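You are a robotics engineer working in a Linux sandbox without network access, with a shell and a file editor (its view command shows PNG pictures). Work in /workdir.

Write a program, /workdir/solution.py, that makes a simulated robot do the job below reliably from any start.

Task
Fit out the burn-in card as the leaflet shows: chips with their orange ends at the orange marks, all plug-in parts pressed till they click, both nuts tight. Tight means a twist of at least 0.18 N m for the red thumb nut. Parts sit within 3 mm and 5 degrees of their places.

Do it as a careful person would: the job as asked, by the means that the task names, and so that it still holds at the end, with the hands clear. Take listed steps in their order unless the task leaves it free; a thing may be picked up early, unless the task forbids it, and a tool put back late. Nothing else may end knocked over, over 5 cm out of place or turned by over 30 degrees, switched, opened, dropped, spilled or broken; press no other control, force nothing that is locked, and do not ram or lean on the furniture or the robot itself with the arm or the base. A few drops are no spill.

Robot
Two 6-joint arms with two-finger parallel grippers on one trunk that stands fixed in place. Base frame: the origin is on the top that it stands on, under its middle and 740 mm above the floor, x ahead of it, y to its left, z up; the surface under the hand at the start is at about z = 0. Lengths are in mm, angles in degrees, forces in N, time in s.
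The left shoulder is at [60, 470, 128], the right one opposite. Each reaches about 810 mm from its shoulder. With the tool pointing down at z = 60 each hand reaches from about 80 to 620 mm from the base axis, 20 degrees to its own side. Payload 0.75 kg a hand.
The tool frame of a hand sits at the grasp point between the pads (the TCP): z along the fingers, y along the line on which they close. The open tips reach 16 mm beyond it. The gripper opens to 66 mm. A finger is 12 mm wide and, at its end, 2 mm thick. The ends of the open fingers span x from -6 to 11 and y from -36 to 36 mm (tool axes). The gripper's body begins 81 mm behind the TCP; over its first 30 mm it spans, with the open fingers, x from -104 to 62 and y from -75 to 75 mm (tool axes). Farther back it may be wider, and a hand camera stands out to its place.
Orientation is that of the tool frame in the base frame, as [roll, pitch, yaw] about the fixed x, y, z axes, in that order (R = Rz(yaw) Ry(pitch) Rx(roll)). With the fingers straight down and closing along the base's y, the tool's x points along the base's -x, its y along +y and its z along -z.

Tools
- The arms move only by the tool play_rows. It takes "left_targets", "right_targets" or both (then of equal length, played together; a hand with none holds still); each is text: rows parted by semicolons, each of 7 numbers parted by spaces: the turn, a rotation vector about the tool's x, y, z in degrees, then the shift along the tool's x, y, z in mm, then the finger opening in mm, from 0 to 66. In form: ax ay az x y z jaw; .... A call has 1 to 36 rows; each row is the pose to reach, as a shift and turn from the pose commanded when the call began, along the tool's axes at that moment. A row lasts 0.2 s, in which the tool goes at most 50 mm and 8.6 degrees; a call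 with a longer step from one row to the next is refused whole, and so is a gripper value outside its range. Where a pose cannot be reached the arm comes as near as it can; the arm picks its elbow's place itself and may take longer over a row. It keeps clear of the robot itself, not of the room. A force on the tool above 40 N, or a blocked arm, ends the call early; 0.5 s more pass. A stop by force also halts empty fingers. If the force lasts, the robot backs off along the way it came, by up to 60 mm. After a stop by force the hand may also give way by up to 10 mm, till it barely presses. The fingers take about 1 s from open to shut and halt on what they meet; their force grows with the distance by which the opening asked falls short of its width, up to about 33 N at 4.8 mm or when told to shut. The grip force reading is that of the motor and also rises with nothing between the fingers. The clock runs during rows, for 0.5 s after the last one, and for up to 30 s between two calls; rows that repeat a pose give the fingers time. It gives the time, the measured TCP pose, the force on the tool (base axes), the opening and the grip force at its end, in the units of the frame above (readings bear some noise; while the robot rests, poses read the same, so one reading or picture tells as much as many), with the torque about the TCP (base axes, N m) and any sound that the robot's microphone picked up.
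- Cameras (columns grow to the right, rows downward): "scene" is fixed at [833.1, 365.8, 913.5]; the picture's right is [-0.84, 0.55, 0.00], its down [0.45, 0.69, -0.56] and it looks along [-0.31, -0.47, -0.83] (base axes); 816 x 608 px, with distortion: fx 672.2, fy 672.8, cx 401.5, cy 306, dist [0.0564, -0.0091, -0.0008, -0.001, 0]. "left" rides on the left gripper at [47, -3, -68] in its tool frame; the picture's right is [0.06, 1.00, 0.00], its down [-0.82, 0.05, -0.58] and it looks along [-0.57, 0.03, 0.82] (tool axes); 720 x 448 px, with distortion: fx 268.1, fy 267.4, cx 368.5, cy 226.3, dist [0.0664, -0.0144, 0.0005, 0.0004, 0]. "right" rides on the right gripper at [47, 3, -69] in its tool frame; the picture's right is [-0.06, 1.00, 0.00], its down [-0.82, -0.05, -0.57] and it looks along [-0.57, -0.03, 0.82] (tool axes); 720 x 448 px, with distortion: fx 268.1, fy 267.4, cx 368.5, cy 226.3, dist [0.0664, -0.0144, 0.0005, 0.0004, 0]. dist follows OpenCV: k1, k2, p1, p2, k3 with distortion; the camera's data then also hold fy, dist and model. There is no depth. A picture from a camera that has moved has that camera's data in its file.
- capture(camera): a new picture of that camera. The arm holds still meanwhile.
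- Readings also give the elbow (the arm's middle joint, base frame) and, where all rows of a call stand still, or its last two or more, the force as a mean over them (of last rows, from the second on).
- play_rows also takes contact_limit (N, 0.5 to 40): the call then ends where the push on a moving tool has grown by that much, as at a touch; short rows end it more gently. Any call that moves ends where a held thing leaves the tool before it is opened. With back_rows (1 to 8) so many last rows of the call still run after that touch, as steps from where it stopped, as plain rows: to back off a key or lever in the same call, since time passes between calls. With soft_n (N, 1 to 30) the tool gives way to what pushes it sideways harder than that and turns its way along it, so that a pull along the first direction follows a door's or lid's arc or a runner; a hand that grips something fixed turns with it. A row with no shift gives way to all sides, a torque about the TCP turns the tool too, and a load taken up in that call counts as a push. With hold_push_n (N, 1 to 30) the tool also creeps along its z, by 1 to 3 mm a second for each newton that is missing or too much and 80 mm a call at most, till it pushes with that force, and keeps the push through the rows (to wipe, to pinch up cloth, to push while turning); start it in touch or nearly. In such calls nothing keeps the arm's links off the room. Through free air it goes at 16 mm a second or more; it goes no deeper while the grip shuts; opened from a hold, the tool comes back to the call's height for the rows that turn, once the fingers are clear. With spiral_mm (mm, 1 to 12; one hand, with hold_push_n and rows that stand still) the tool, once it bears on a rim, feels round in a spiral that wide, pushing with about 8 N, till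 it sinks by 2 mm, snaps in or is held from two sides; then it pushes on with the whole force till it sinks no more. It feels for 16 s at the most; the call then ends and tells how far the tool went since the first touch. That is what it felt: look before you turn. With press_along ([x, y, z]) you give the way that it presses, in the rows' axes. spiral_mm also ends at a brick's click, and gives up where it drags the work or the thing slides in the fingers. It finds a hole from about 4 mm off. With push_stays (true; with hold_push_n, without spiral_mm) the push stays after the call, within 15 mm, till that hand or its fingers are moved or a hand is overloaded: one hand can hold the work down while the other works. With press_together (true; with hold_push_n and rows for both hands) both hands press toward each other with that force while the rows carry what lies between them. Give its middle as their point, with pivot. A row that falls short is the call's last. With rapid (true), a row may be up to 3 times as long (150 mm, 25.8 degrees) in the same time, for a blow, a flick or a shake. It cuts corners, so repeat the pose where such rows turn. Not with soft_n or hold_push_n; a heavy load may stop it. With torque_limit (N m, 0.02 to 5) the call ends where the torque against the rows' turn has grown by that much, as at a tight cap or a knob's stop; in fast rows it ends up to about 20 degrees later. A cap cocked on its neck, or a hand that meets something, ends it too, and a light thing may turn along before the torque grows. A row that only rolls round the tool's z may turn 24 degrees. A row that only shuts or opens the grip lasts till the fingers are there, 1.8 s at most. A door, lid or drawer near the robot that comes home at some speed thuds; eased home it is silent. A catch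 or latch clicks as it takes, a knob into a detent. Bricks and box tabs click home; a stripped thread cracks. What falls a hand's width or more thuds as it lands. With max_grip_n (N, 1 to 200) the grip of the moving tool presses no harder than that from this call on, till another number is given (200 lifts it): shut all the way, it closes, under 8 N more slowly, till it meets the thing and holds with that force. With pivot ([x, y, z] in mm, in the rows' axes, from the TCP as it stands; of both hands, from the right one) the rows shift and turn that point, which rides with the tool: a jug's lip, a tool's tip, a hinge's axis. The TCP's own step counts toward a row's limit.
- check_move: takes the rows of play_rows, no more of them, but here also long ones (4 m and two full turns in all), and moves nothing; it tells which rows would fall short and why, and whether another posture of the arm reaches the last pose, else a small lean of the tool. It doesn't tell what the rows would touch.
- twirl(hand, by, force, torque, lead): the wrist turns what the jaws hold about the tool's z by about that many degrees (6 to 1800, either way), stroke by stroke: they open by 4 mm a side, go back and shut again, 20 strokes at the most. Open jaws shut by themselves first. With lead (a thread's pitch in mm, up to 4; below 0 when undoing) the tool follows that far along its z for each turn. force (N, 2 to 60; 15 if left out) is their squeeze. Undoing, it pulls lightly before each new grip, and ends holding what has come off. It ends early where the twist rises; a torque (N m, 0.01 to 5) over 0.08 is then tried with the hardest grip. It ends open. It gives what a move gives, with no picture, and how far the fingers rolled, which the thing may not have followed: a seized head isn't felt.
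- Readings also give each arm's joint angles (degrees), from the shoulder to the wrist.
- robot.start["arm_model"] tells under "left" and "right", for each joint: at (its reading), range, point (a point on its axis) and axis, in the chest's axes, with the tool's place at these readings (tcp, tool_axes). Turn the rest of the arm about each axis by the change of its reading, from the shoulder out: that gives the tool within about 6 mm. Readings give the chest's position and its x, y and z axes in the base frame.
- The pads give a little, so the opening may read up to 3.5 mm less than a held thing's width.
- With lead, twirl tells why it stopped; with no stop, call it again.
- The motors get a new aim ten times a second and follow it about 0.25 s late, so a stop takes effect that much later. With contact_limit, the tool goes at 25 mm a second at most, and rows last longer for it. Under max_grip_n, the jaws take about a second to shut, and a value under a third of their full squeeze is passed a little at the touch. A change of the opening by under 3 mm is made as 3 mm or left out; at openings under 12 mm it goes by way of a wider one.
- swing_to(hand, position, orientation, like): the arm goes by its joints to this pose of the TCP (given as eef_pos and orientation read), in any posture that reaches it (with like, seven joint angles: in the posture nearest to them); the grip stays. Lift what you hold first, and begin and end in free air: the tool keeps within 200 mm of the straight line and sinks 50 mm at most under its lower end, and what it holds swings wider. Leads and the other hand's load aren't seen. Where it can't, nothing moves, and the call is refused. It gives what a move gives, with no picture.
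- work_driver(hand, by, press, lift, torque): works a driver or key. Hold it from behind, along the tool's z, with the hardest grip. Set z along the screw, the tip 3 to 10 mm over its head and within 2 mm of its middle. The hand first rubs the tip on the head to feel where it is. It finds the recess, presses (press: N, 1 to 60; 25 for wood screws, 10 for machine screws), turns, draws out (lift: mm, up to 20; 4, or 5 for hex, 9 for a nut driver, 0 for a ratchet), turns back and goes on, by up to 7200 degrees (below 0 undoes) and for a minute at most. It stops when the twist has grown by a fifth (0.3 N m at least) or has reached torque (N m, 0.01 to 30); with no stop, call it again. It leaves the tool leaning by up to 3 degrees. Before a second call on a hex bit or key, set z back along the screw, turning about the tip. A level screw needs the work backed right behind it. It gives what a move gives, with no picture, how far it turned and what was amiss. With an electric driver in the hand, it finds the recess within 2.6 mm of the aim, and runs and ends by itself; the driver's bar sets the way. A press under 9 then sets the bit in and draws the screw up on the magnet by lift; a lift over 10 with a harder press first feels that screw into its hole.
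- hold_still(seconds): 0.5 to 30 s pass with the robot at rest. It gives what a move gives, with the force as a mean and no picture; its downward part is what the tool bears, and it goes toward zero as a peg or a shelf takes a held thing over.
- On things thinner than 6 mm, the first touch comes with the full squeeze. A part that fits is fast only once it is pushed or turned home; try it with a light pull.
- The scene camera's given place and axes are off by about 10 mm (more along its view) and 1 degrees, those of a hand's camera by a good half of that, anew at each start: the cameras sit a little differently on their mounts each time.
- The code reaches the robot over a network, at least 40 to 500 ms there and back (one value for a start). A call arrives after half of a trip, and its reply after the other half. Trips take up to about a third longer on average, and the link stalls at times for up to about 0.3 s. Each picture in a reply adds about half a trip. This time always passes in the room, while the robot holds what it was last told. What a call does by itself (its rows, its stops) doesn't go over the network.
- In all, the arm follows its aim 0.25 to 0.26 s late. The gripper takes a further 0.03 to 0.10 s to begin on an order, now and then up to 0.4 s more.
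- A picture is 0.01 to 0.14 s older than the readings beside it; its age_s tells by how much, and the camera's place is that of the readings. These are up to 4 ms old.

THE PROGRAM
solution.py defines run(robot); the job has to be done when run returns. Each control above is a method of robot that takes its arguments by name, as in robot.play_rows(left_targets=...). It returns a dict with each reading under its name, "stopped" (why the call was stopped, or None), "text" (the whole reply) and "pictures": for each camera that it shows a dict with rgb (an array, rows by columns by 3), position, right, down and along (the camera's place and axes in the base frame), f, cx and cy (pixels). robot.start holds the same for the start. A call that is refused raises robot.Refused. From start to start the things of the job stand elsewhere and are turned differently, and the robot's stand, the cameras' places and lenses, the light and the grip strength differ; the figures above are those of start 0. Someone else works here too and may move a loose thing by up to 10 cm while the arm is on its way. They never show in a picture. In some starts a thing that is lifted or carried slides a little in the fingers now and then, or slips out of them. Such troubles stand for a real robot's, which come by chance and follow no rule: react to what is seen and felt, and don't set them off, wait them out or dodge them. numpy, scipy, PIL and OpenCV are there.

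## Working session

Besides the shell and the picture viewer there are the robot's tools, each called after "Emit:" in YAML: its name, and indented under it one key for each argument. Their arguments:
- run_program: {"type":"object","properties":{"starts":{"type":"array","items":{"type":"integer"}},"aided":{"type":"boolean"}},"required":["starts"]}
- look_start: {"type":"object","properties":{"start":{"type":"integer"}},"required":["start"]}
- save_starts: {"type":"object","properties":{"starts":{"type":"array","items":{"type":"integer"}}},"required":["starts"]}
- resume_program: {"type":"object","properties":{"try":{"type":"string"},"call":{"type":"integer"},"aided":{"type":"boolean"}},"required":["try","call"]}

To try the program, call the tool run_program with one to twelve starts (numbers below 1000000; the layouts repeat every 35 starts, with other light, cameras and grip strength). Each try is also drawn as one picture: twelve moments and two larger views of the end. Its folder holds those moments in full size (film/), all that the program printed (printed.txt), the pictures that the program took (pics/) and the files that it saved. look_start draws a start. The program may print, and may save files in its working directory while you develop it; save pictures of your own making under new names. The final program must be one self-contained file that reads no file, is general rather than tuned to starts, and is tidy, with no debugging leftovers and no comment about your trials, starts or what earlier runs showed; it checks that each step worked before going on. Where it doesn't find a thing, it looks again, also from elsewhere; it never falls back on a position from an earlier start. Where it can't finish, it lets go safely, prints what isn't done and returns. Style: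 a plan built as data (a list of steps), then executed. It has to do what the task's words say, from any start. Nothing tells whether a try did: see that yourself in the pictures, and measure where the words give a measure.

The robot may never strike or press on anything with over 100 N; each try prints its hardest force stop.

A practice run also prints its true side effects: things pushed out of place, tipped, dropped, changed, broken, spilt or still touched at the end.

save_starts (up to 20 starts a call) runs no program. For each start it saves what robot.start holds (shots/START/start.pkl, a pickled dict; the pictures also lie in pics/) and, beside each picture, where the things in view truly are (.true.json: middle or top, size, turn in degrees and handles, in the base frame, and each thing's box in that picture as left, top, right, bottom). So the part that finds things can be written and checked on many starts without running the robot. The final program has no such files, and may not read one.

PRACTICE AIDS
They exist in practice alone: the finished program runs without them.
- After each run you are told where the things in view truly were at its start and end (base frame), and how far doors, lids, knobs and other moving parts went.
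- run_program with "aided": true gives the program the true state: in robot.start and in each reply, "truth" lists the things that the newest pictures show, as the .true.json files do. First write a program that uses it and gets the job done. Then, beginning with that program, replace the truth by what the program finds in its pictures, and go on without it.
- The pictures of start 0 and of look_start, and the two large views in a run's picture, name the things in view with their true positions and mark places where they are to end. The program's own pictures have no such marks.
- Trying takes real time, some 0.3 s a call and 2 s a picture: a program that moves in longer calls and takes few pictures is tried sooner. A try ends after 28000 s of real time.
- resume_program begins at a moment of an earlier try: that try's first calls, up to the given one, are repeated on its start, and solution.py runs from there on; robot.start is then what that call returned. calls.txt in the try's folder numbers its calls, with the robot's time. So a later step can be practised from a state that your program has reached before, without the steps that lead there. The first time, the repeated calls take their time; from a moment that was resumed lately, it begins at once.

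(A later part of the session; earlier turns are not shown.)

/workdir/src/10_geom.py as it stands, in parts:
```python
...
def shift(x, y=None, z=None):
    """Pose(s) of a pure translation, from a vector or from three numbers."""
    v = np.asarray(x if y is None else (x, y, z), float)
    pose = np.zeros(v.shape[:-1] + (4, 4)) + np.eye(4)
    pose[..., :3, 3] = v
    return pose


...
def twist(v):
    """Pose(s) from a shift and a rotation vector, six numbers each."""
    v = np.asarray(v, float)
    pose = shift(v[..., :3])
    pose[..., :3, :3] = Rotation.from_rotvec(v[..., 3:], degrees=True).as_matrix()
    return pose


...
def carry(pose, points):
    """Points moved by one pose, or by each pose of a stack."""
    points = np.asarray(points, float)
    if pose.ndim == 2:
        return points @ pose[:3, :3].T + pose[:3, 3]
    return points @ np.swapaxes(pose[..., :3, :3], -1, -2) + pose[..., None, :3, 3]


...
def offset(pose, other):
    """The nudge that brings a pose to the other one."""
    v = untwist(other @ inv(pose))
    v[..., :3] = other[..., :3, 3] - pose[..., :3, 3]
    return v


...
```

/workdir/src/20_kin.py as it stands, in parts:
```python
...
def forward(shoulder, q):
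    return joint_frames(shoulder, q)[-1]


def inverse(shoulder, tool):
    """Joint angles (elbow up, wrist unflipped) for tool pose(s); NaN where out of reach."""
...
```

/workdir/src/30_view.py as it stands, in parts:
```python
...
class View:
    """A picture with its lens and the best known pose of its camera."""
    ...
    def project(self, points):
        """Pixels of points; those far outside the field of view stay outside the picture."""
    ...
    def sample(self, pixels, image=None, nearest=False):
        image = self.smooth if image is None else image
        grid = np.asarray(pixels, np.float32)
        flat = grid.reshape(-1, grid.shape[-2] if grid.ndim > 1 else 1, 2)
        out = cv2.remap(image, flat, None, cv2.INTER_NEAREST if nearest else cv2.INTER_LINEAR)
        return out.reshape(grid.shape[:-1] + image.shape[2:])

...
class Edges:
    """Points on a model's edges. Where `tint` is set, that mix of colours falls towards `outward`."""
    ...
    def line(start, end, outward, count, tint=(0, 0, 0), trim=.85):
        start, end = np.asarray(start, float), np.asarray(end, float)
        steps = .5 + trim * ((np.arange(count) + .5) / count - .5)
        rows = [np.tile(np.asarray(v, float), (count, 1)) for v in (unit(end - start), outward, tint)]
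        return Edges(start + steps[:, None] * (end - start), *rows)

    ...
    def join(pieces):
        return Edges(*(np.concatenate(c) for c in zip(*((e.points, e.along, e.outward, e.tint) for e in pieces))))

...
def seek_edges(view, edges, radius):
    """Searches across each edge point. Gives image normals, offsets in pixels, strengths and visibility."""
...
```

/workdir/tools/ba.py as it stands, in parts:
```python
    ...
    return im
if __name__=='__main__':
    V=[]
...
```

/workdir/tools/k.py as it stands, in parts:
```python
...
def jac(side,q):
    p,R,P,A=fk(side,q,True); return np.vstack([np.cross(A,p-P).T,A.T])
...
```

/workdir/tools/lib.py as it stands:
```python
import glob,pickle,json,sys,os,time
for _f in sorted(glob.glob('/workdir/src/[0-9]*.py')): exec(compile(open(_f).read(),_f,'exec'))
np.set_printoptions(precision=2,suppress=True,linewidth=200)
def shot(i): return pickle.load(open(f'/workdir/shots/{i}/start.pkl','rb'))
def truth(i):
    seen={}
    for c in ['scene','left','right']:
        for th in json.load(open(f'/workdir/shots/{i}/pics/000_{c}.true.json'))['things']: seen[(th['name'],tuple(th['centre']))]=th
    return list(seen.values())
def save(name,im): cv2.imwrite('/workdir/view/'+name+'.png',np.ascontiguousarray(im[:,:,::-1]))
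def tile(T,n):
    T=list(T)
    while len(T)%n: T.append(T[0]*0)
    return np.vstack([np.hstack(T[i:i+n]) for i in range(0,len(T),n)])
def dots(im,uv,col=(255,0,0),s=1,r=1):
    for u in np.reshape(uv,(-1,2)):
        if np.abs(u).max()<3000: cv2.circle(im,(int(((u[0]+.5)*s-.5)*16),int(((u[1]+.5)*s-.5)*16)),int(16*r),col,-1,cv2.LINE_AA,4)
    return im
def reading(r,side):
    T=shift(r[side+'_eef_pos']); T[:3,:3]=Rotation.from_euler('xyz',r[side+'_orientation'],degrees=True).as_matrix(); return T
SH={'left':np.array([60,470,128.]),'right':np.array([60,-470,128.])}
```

```bash
cd /workdir/tools; cat > fing2.py <<'EOF'
from lib import *
OO=pickle.load(open('/tmp/O.pkl','rb'))
M={'right':twist([46.95,2.75,-68.7,-26.9,-28.5,90.2]),'left':twist([47.2,-2.7,-67.7,-28.1,-26.5,83.63])}
SIG=np.r_[.01,[3]*5,6,6,6,.6,.6,.6,6,6,3,.4,.4,1.5]
I=[]
for (run,side),O in OO.items():
    cams=np.array([o['cam'] for o in O]); seen=inv(cams)@np.array([o['fit'][0] for o in O])
    Q=inverse(SH[side],cams@inv(M[side])); cov=np.array([np.linalg.inv(o['fit'][1]) for o in O])
    W=np.linalg.inv(np.linalg.cholesky(cov+np.diag([.25,.25,.25,.05,.05,.05])**2))
    def res(x):
        C=shift(SH[side])@twist(x[12:18])@forward(np.zeros(3),Q+x[:6])@M[side]@twist(x[6:12])@seen
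        return np.r_[(W@offset(shift(425,-20,0),C)[:,:,None]).ravel(),x/SIG]
    s=least_squares(res,np.zeros(18),loss='soft_l1'); c=np.linalg.inv(s.jac.T@s.jac)[6:12,6:12]
    D=pickle.load(open(f'/workdir/runs/{run}/data.pkl','rb'))
    pics=[(View(d['pic']),d['r'][side+'_grip_width']) for d in D if d['tag']=='jaw' and d['side']==side and d['jaw']>10]
    I.append(dict(side=side,m=s.x[6:12].copy(),m0=s.x[6:12].copy(),W=np.linalg.inv(np.linalg.cholesky(c)),pics=pics)); print(run,side,s.x[6:12],np.sqrt(np.diag(c)))
# per finger: A(x,y,z) B(x,y,z) C(x,y) at z=-22, E(x,y) at z=-35 ; tip edge A'-B shares A up to a y shift
f0=np.array([6,2,16,-4,0,16,17,12,-18,2,2.])
F=np.r_[f0,f0]
def fmodel(F,w):
    o=[]
    for s,f in ((-1,F[:11]),(1,F[11:])):
        P=lambda x,y,z:np.array([x,s*(w/2+y),z])
        A=P(*f[:3]);B=P(*f[3:6]);C=P(f[6],f[7],-22);E=P(f[8],f[9],-35);A2=P(f[0],f[1]-f[10],f[2])
        o+=[Edges.line(A,C,[1,s,1],14,(-.33,)*3,.9),Edges.line(A2,B,[0,-s,.5],5,(-.33,)*3,.7),Edges.line(B,E,[-.5,-s,0],14,(-.33,)*3,.9)]
    return Edges.join(o)
for rad in (25,15,10,6,4,3,2,2):
    obs=[]
    for k,inst in enumerate(I):
        for v,w in inst['pics']:
            v.pose=M[inst['side']]@twist(inst['m']); e=fmodel(F,w); n,f,st,vis=seek_edges(v,e,rad); good=vis&(st>6)
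            obs.append((k,v,w,v.project(e.points)+n*f[:,None],n,good))
    def res(x):
        r=[]
        for k,v,w,uv,n,good in obs:
            v.pose=M[I[k]['side']]@twist(x[22+6*k:28+6*k]); r.append((((v.project(fmodel(x[:22],w).points)-uv)*n).sum(1)[good])/max(.5,rad/5))
        return np.concatenate(r+[3*inst['W']@(x[22+6*k:28+6*k]-inst['m0']) for k,inst in enumerate(I)]+[(x[:22]-np.r_[f0,f0])/3])
    s=least_squares(res,np.r_[F,np.ravel([i['m'] for i in I])],loss='soft_l1',max_nfev=12); F=s.x[:22]
    for k,i in enumerate(I): i['m']=s.x[22+6*k:28+6*k]
    print(rad,np.median(np.abs(s.fun)).round(2),F)
for i in I: print(i['m'],i['m']-i['m0'])
T=[]
for k,v,w,uv,n,good in obs[::6]:
    v.pose=M[I[k]['side']]@twist(I[k]['m']); T.append(dots(v.rgb.copy(),v.project(fmodel(F,w).points))[140:,100:620])
save('a',tile(T[:6],3))
EOF
time python3 fing2.py | grep -v "^\(25\|15\|10\|6\|4\|3\) "
```

```text
005_start8 right [ 6.9  -1.59 -1.02 -0.51 -0.35 -0.16] [0.59 0.3  0.38 0.03 0.38 0.54]
005_start8 left [ 2.77 -4.17  2.63 -0.01 -0.17 -0.22] [0.58 0.28 0.37 0.03 0.37 0.52]
005_start12 right [-1.22  1.34 -8.84 -1.17  0.37  0.16] [0.61 0.28 0.37 0.04 0.38 0.53]
005_start12 left [-7.47 -1.2  -2.33 -0.65  0.09  0.08] [0.54 0.27 0.34 0.03 0.35 0.49]
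007_start17 right [ 0.19  3.32 -4.51  0.16 -0.34 -0.14] [0.57 0.31 0.41 0.04 0.37 0.53]
007_start17 left [  2.71   1.46 -11.27   0.15   0.2    0.06] [0.64 0.36 0.5  0.04 0.35 0.5 ]
2 0.21 [  7.99   2.38  16.57  -1.52  -0.28  16.53  15.9   18.93 -20.16   4.88   2.57   8.52   1.37  16.97  -1.18   0.07  16.29  16.48  18.46 -19.86   5.44   1.04]
2 0.21 [  8.     2.38  16.53  -1.53  -0.27  16.54  15.9   18.93 -20.14   4.87   2.57   8.53   1.39  16.94  -1.19   0.08  16.34  16.48  18.46 -19.84   5.42   1.07]
[ 7.32 -1.9  -0.93 -0.54 -0.53  0.06] [ 0.42 -0.31  0.09 -0.04 -0.18  0.23]
[ 2.57 -4.01  2.54  0.   -0.11 -0.27] [-0.19  0.16 -0.09  0.01  0.06 -0.05]
[-1.45  1.15 -8.56 -1.17  0.66 -0.29] [-0.23 -0.19  0.28 -0.    0.28 -0.45]
[-7.78 -1.06 -2.57 -0.66  0.27 -0.16] [-0.31  0.13 -0.24 -0.01  0.18 -0.24]
[ 0.37  2.95 -4.21  0.13 -0.58  0.23] [ 0.18 -0.37  0.3  -0.03 -0.24  0.38]
[  2.9    1.81 -11.4    0.18   0.08   0.25] [ 0.19  0.35 -0.13  0.03 -0.12  0.19]
real	0m21.075s
user	0m24.058s
sys	0m0.355s
```

View /workdir/view/a.png

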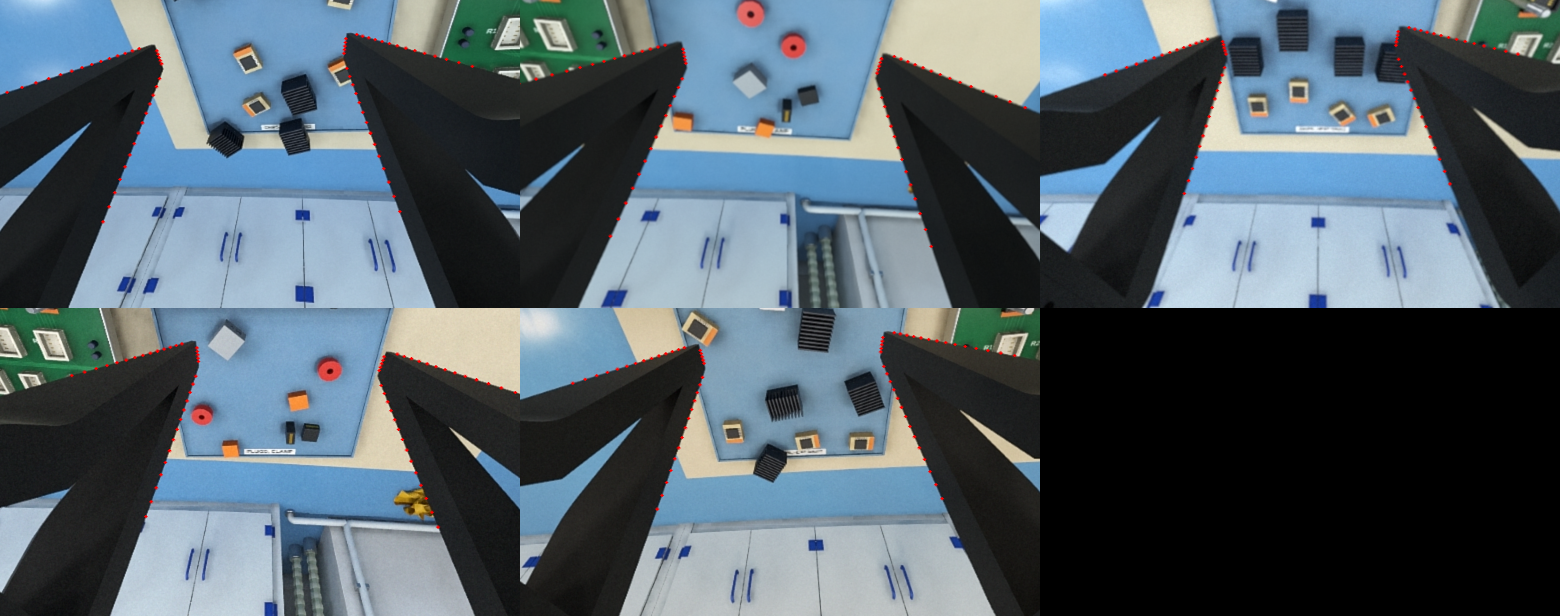

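```bash
cd /workdir
cd tools; cat > grip.py <<'EOF'
from lib import *
OO=pickle.load(open('/tmp/O.pkl','rb'))
M={'right':twist([46.95,2.75,-68.7,-26.9,-28.5,90.2]),'left':twist([47.2,-2.7,-67.7,-28.1,-26.5,83.63])}
SIG=np.r_[.01,[3]*5,6,6,6,.6,.6,.6,6,6,3,.4,.4,1.5]
CAL={}
for side in('left','right'):
    O=OO['007_start17',side]
    cams=np.array([o['cam'] for o in O]); seen=inv(cams)@np.array([o['fit'][0] for o in O])
    Q=inverse(SH[side],cams@inv(M[side])); cov=np.array([np.linalg.inv(o['fit'][1]) for o in O])
    W=np.linalg.inv(np.linalg.cholesky(cov+np.diag([.25,.25,.25,.05,.05,.05])**2))
    def res(x):
        C=shift(SH[side])@twist(x[12:18])@forward(np.zeros(3),Q+x[:6])@M[side]@twist(x[6:12])@seen
        return np.r_[(W@offset(shift(425,-20,0),C)[:,:,None]).ravel(),x/SIG]
    CAL[side]=least_squares(res,np.zeros(18),loss='soft_l1').x
def tool(side,T): x=CAL[side]; return shift(SH[side])@twist(x[12:18])@forward(np.zeros(3),inverse(SH[side],T)+x[:6])
def view(d):
    v=View(d['pic']); s=d['side']; v.pose=tool(s,v.pose@inv(M[s]))@M[s]@twist(CAL[s][6:12]); return v
D=pickle.load(open('/workdir/runs/007_start17/data.pkl','rb'))
if __name__=='__main__':
  G=[d for d in D if d['tag']=='grip']; T=[]
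  for d,ax in ((G[0],0),(G[2],1)):
    v=view(d); Tl=tool('left',reading(d['other'],'left')); S=3.2
    a,z=np.meshgrid(np.arange(-120,100,1/S),np.arange(-230,30,1/S)); P=np.zeros(a.shape+(3,)); P[...,ax]=a; P[...,2]=z
    if ax==0: P[...,1]=np.sign(carry(inv(Tl),v.eye)[1])*np.where(z>-62,36,0)
    im=v.sample(v.project(carry(Tl,P))); im=(255*(im/255)**.6).astype(np.uint8)
    for k in range(-120,100,20): cv2.line(im,(int((k+120)*S),0),(int((k+120)*S),900),(255,60,60),1); cv2.putText(im,str(k),(int((k+120)*S)+2,12),0,.4,(255,255,0))
    for k in range(-220,30,20): cv2.line(im,(0,int((k+230)*S)),(900,int((k+230)*S)),(255,60,60),1); cv2.putText(im,str(k),(2,int((k+230)*S)-2),0,.4,(255,255,0))
    T.append(im); print(carry(inv(Tl),v.eye))
  save('a',np.hstack(T))
EOF
python3 grip.py
```

```text
[   6.4  -290.59  -16.98]
[289.98   7.64 -17.49]
```

View /workdir/view/a.png

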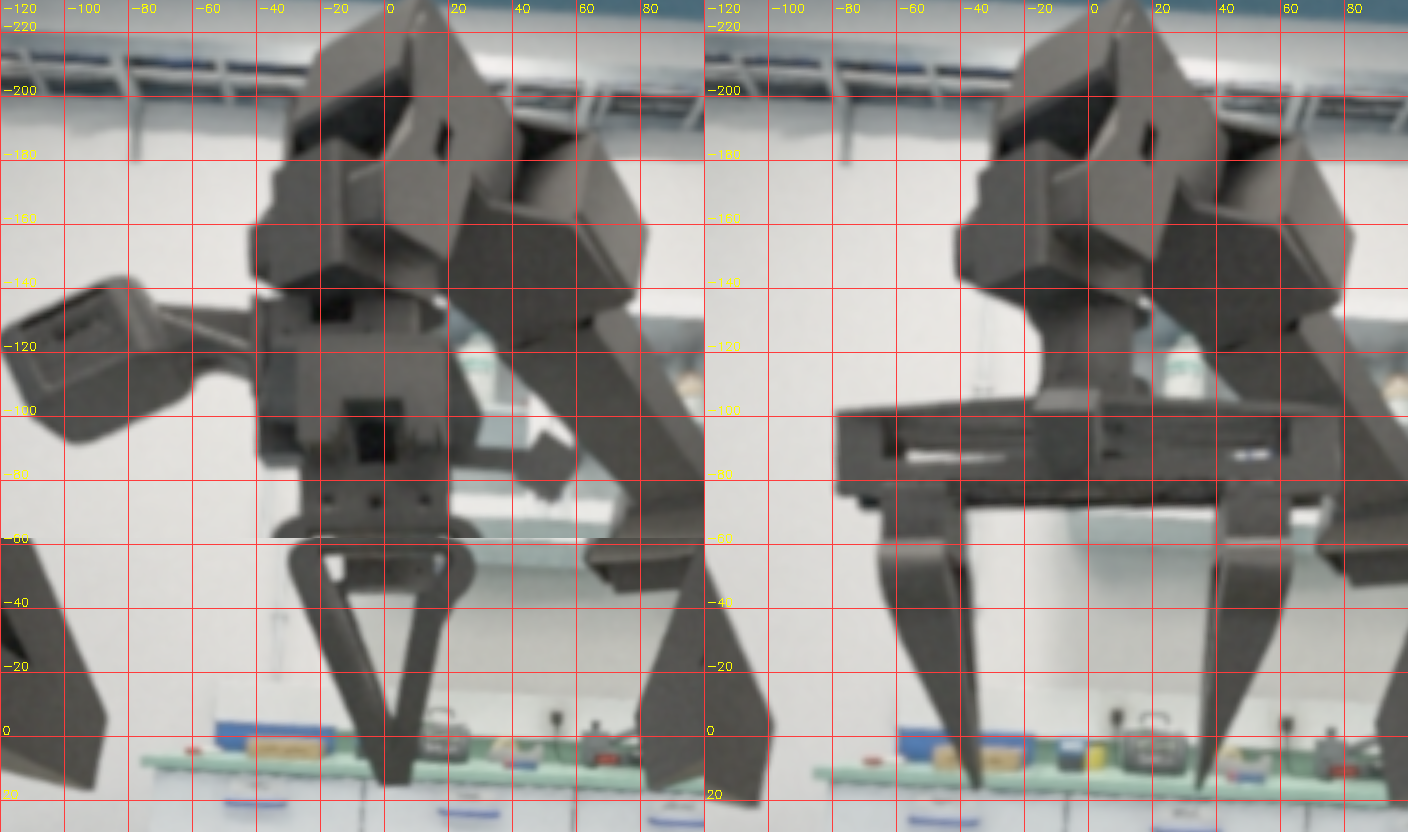

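```bash
cd /workdir; ls; ls src tools runs; wc -l src/* tools/*
```

```text
pics
runs
shots
solution.py
src
start0
tools
view
runs:
003_start5
004_start0
005_start12
005_start8
006_start8
007_start17

src:
00_head.py
10_geom.py
20_kin.py
30_view.py
40_card.py

tools:
ba.py
ba2.py
base0.py
base1.py
cal.py
cal2.py
cal3.py
fing.py
fing2.py
geo.py
grip.py
k.py
kin0.py
lib.py
   16 src/00_head.py
   90 src/10_geom.py
   54 src/20_kin.py
  150 src/30_view.py
   48 src/40_card.py
   73 tools/ba.py
   17 tools/ba2.py
   35 tools/base0.py
   18 tools/base1.py
   36 tools/cal.py
   21 tools/cal2.py
   24 tools/cal3.py
   24 tools/fing.py
   45 tools/fing2.py
   26 tools/geo.py
   29 tools/grip.py
   55 tools/k.py
   20 tools/kin0.py
   21 tools/lib.py
  802 total
```

```bash
cd /workdir; cat src/*.py
```

```text
"""Fits out the burn-in card: chips, heat sinks, clamp bar, thumb nuts and plug-in parts.

The card's known shape calibrates the arms and the cameras. Parts are found by colour and
measured by fitting boxes to their edges. A planner chooses hands and grasps, and turns or
passes on a part by way of the table where one grasp will not do.

Lengths are in mm, angles in degrees, and poses are 4 x 4 matrices in the base frame.
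"""
import itertools
from dataclasses import dataclass, field

import cv2
import numpy as np
from scipy.optimize import least_squares
from scipy.spatial.transform import Rotation


# ---------------------------------------------------------------- geometry

X, Y, Z = np.eye(3)
CORNERS = np.array(list(itertools.product((-.5, .5), repeat=3)))


def unit(v):
    return v / np.maximum(np.linalg.norm(v, axis=-1, keepdims=True), 1e-12)


def shift(x, y=None, z=None):
    """Pose(s) of a pure translation, from a vector or from three numbers."""
    v = np.asarray(x if y is None else (x, y, z), float)
    pose = np.zeros(v.shape[:-1] + (4, 4)) + np.eye(4)
    pose[..., :3, 3] = v
    return pose


def turn(axis, angle):
    """Pose(s) of a turn about axis 0, 1 or 2."""
    a = np.radians(np.asarray(angle, float))
    i, j = (axis + 1) % 3, (axis + 2) % 3
    pose = np.zeros(a.shape + (4, 4)) + np.eye(4)
    pose[..., i, i] = pose[..., j, j] = np.cos(a)
    pose[..., j, i] = np.sin(a)
    pose[..., i, j] = -np.sin(a)
    return pose


def twist(v):
    """Pose(s) from a shift and a rotation vector, six numbers each."""
    v = np.asarray(v, float)
    pose = shift(v[..., :3])
    pose[..., :3, :3] = Rotation.from_rotvec(v[..., 3:], degrees=True).as_matrix()
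    return pose


def untwist(pose):
    turned = Rotation.from_matrix(pose[..., :3, :3]).as_rotvec(degrees=True)
    return np.concatenate([pose[..., :3, 3], turned], -1)


def frame(x, y, z, origin=(0, 0, 0)):
    pose = shift(origin)
    pose[:3, :3] = Rotation.from_matrix(np.column_stack([x, y, z])).as_matrix()
    return pose


def inv(pose):
    out = np.zeros(pose.shape) + np.eye(4)
    out[..., :3, :3] = np.swapaxes(pose[..., :3, :3], -1, -2)
    out[..., :3, 3] = -(out[..., :3, :3] @ pose[..., :3, 3:])[..., 0]
    return out


def carry(pose, points):
    """Points moved by one pose, or by each pose of a stack."""
    points = np.asarray(points, float)
    if pose.ndim == 2:
        return points @ pose[:3, :3].T + pose[:3, 3]
    return points @ np.swapaxes(pose[..., :3, :3], -1, -2) + pose[..., None, :3, 3]


def nudge(pose, v):
    """The pose shifted, and turned about its own origin, along the base axes."""
    out = twist(v) @ shift(-pose[:3, 3]) @ pose
    out[..., :3, 3] += pose[:3, 3]
    return out


def offset(pose, other):
    """The nudge that brings a pose to the other one."""
    v = untwist(other @ inv(pose))
    v[..., :3] = other[..., :3, 3] - pose[..., :3, 3]
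    return v


def apart(pose, other):
    """Distance and angle between two poses."""
    v = offset(pose, other)
    return np.linalg.norm(v[..., :3], axis=-1), np.linalg.norm(v[..., 3:], axis=-1)


def heading(v):
    return np.degrees(np.arctan2(v[..., 1], v[..., 0]))


DOWN = turn(1, 180)


# ---------------------------------------------------------------- kinematics

JOINT_AXES = (2, 1, 1, 2, 1, 2)
LINKS = shift([(0, 0, 0), (59.55, 0, 300), (0, 0, 200), (0, 0, 100), (0, 0, 0), (0, 0, 199.75)])
JOINT_LOW = np.array([-175, -104, 2, -175, -105, -175.])
JOINT_HIGH = np.array([175, 70, 178, 175, 126, 175.])
LINK_WEIGHTS = ((1, (30, 0, 150), 7.8), (2, (0, 0, 100), 3.4), (3, (0, 0, 50), 3.9),
                (4, (0, 0, 45), 1.2), (5, (-10, 0, 100), 6.9))


def joint_frames(shoulder, q):
    """The frame of each joint after its turn, and last that of the tool."""
    pose, frames = shift(shoulder), []
    for k, axis in enumerate(JOINT_AXES):
        frames.append(pose @ turn(axis, q[..., k]))
        pose = frames[-1] @ LINKS[k]
    return frames + [pose]


def forward(shoulder, q):
    return joint_frames(shoulder, q)[-1]


def inverse(shoulder, tool):
    """Joint angles (elbow up, wrist unflipped) for tool pose(s); NaN where out of reach."""
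    wrist = (tool @ inv(LINKS[5]))[..., :3, 3] - shoulder
    upper, fore = np.linalg.norm(LINKS[1, :3, 3]), LINKS[2, 2, 3] + LINKS[3, 2, 3]
    crook = np.arctan2(LINKS[1, 0, 3], LINKS[1, 2, 3])
    span = np.linalg.norm(wrist, axis=-1)
    with np.errstate(invalid="ignore"):
        lift = np.arccos((upper ** 2 + span ** 2 - fore ** 2) / (2 * upper * span))
        bend = np.arccos((span ** 2 - upper ** 2 - fore ** 2) / (2 * upper * fore))
    q = [heading(wrist), np.degrees(np.arccos(wrist[..., 2] / span) - lift - crook), np.degrees(bend + crook)]
    rest = inv(turn(2, q[0]) @ turn(1, q[1] + q[2])) @ tool
    q += [heading(rest[..., :3, 2]), np.degrees(np.arccos(np.clip(rest[..., 2, 2], -1, 1))),
          np.degrees(np.arctan2(rest[..., 2, 1], -rest[..., 2, 0]))]
    return np.stack(q, -1)


def joint_torques(frames, point, force, last=5):
    """Torques (N m) that a force at a point puts on the joints up to the given one."""
    out = np.zeros(point.shape[:-1] + (6,))
    for k in range(last + 1):
        lever = np.cross(point - frames[k][..., :3, 3], force) / 1000
        out[..., k] = (lever * frames[k][..., :3, JOINT_AXES[k]]).sum(-1)
    return out


def gravity_torques(shoulder, q):
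    frames = joint_frames(shoulder, q)
    return sum(joint_torques(frames, (frames[k] @ shift(at))[..., :3, 3], -weight * Z, k)
               for k, at, weight in LINK_WEIGHTS)


# ---------------------------------------------------------------- pictures and edges


class View:
    """A picture with its lens and the best known pose of its camera."""

    def __init__(self, picture):
        self.rgb = np.ascontiguousarray(picture["rgb"][..., :3])
        self.smooth = cv2.GaussianBlur(self.rgb.astype(np.float32), (0, 0), .7)
        self.free = np.ones(self.rgb.shape[:2], np.uint8)
        self.pose = frame(picture["right"], picture["down"], picture["along"], picture["position"])
        self.focal = np.array([picture["f"], picture.get("fy", picture["f"])], float)
        self.centre = np.array([picture["cx"], picture["cy"]], float)
        self.dist = np.array(picture.get("dist", np.zeros(5)), float)

    @property
    def eye(self):
        return self.pose[:3, 3]

    def project(self, points):
        """Pixels of points; those far outside the field of view stay outside the picture."""
        local = carry(inv(self.pose), points)
        plane = local[..., :2] / np.maximum(local[..., 2:], 1e-3)
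        x, y = plane[..., 0], plane[..., 1]
        k1, k2, p1, p2, k3 = self.dist
        r2 = np.minimum(x * x + y * y, 3.)
        x, y = np.clip(x, -1.7, 1.7), np.clip(y, -1.7, 1.7)
        skew = np.stack([2 * p1 * x * y + p2 * (r2 + 2 * x * x), p1 * (r2 + 2 * y * y) + 2 * p2 * x * y], -1)
        bent = plane * (1 + r2 * (k1 + r2 * (k2 + r2 * k3)))[..., None] + skew
        return np.clip(bent * self.focal + self.centre, -2e4, 2e4)

    def rays(self, pixels):
        plane = (np.asarray(pixels, float) - self.centre) / self.focal
        plane = cv2.undistortPoints(plane.reshape(-1, 1, 2), np.eye(3), self.dist).reshape(plane.shape)
        return np.concatenate([plane, np.ones(plane.shape[:-1] + (1,))], -1) @ self.pose[:3, :3].T

    def at_height(self, pixels, z):
        rays = self.rays(pixels)
        return self.eye + rays * ((z - self.eye[2]) / np.minimum(rays[..., 2:], -1e-3))

    def sample(self, pixels, image=None, nearest=False):
        image = self.smooth if image is None else image
        grid = np.asarray(pixels, np.float32)
        flat = grid.reshape(-1, grid.shape[-2] if grid.ndim > 1 else 1, 2)
        out = cv2.remap(image, flat, None, cv2.INTER_NEAREST if nearest else cv2.INTER_LINEAR)
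        return out.reshape(grid.shape[:-1] + image.shape[2:])

    def shows(self, points):
        return self.sample(self.project(points), self.free, nearest=True) > 0

    def outline(self, points):
        """Convex outline of points, in sixteenths of a pixel."""
        return cv2.convexHull(np.round(self.project(points) * 16).astype(np.int32))


@dataclass
class Edges:
    """Points on a model's edges. Where `tint` is set, that mix of colours falls towards `outward`."""
    points: np.ndarray
    along: np.ndarray
    outward: np.ndarray
    tint: np.ndarray

    @staticmethod
    def line(start, end, outward, count, tint=(0, 0, 0), trim=.85):
        start, end = np.asarray(start, float), np.asarray(end, float)
        steps = .5 + trim * ((np.arange(count) + .5) / count - .5)
        rows = [np.tile(np.asarray(v, float), (count, 1)) for v in (unit(end - start), outward, tint)]
        return Edges(start + steps[:, None] * (end - start), *rows)

    @staticmethod
    def join(pieces):
        return Edges(*(np.concatenate(c) for c in zip(*((e.points, e.along, e.outward, e.tint) for e in pieces))))

    def moved(self, pose):
        spin = pose[:3, :3].T
        return Edges(carry(pose, self.points), self.along @ spin, self.outward @ spin, self.tint)

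    def only(self, keep):
        return Edges(self.points[keep], self.along[keep], self.outward[keep], self.tint[keep])


def seek_edges(view, edges, radius):
    """Searches across each edge point. Gives image normals, offsets in pixels, strengths and visibility."""
    pixels = view.project(edges.points)
    along = unit(view.project(edges.points + .3 * edges.along) - pixels)
    normal = along[:, ::-1] * (-1, 1)
    normal *= np.where(((view.project(edges.points + .3 * edges.outward) - pixels) * normal).sum(1) < 0, -1, 1)[:, None]
    steps = np.arange(-radius - 1, radius + 1.01, .5)
    across = pixels[:, None] + normal[:, None] * steps[:, None]
    profile = sum(view.sample(across + k * along[:, None]) for k in (-1.5, 0, 1.5)) / 3
    free = view.sample(across, view.free, nearest=True) > 0
    fall = profile[:, :-2] - profile[:, 2:]
    response = np.where(edges.tint.any(1)[:, None], (fall * edges.tint[:, None]).sum(2), np.linalg.norm(fall, axis=2))
    before, peak, after = response[:, :-2], response[:, 1:-1], response[:, 2:]
    steps = steps[2:-2]
    score = np.where((peak >= before) & (peak >= after) & free[:, :-4] & free[:, 4:], peak, 0)
    best = np.arange(len(pixels)), (score * np.exp(-.5 * (steps / radius) ** 2)).argmax(1)
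    curve = np.minimum(before[best] - 2 * peak[best] + after[best], -1e-6)
    found = steps[best[1]] + np.clip(.25 * (before[best] - after[best]) / curve, -.5, .5)
    middle = len(steps) // 2 + 2
    return normal, found, score[best], free[:, middle - 2:middle + 3].all(1)


@dataclass
class Fit:
    pose: np.ndarray
    information: np.ndarray
    hits: int
    seen: int

    @property
    def share(self):
        return self.hits / max(self.seen, 1)


def fit_edges(views, model, pose, spread, radii, least=3., prior=None):
    """Fits the pose of a model, given as model(eye) -> Edges in its own frame, to pictures.

    `spread` tells how far each of the six nudges from `prior` (the start, if left out) is likely to go.
    """
    prior = pose if prior is None else prior
    stiffness = np.diag(1 / np.asarray(spread, float) ** 2) if np.ndim(spread) == 1 else np.linalg.inv(spread)
    information, hits, seen = np.zeros((6, 6)), 0, 0
    for radius in radii:
        rows, gaps, seen = [np.zeros((0, 6))], [np.zeros(0)], 0
        for view in views:
            edges = model(carry(inv(pose), view.eye)).moved(pose)
            edges = edges.only(view.shows(edges.points)) if len(edges.points) else edges
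            if not len(edges.points):
                continue
            normal, found, strength, visible = seek_edges(view, edges, radius)
            good = visible & (strength > least)
            points = edges.points[good]
            slope = view.project(points[:, None] + .05 * np.eye(3)) - view.project(points)[:, None]
            slope = (slope * normal[good][:, None]).sum(2) / .05
            rows.append(np.hstack([slope, np.radians(np.cross(points - pose[:3, 3], slope))]))
            gaps.append(found[good])
            seen += visible.sum()
        rows, gaps = np.vstack(rows), np.concatenate(gaps)
        strayed, step, noise = offset(prior, pose), np.zeros(6), max(.5, radius / 4)
        for _ in range(5):
            weights = 1 / (noise ** 2 + (gaps - rows @ step) ** 2)
            information = rows.T @ (rows * weights[:, None])
            step = np.linalg.solve(information + stiffness, rows.T @ (weights * gaps) - stiffness @ strayed)
        pose = nudge(pose, step)
        hits = int((np.abs(gaps - rows @ step) < .8).sum())
    return Fit(pose, information, hits, int(seen))


# ---------------------------------------------------------------- the card

BOARD_Z = 21.8
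BOARD_SIZE = (185., 264.5)
CARD_SIZE = (190., 270., BOARD_Z)
STUD_TOP = 91.8
STUDS = {"S1": (-55., -118.), "S2": (-55., 118.)}
CHANNELS = (-75., -25., 25., 75.)
# Sockets by name: middle (x, y), outer size (x, y) and height, in the card's frame.
SOCKETS = {
    **{f"U{k + 1}": (-55., y, 42., 34., 5.7) for k, y in enumerate(CHANNELS)},
    **{f"R{k + 1}": (8., y, 36., 26., 8.6) for k, y in enumerate(CHANNELS)},
    "F1": (64., -100., 21., 32., 8.6), "F2": (64., -58., 21., 32., 8.6),
    "J1": (64., -8., 32., 21., 8.6), "J2": (64., 34., 32., 21., 8.6),
    "K1": (64., 94., 30., 38., 8.6),
}
WHITE, BLACK, ORANGE, GREEN = (.5, 0, .5), (0, -1, 0), (1, -.5, -.5), (-1, 1, 0)


def rectangle(x, y, z, length, width, counts, tint):
    """The four sides of a level rectangle, each as (outward, middle, edges)."""
    for outward, count in zip((X, -X, Y, -Y), counts):
        middle = np.array([x, y, z]) + outward * (length / 2, width / 2, 0)
        half = np.cross(Z, outward) * (length / 2, width / 2, 0)
        yield outward, middle, Edges.line(middle - half, middle + half, outward, count, tint)


def card_outline():
    """All edges of the card, and for each point on which side of its wall the eye has to be (0: any)."""
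    pieces = []
    for name, (x, y, length, width, height) in SOCKETS.items():
        black = name.startswith("U")
        top = rectangle(x, y, BOARD_Z + height, length, width, [4] * 4, BLACK if black else WHITE)
        pieces += [(e, -1 if black else 0) for _, _, e in top]
        if black:
            pieces += [(e, 1) for _, _, e in rectangle(x, y, BOARD_Z, length, width, [4] * 4, BLACK)]
            pieces += [(e, 0) for _, _, e in rectangle(-30.3, y, BOARD_Z, 5.5, 30.5, [3, 0, 1, 1], ORANGE)]
    pieces += [(e, 0) for _, _, e in rectangle(0, 0, BOARD_Z, *BOARD_SIZE, [24, 24, 18, 18], GREEN)]
    return Edges.join([e for e, _ in pieces]), np.concatenate([np.full(len(e.points), s) for e, s in pieces])


CARD_EDGES, CARD_EDGE_SIDES = card_outline()


def card_edges(eye):
    return CARD_EDGES.only(CARD_EDGE_SIDES * ((eye - CARD_EDGES.points) * CARD_EDGES.outward).sum(1) >= 0)
```

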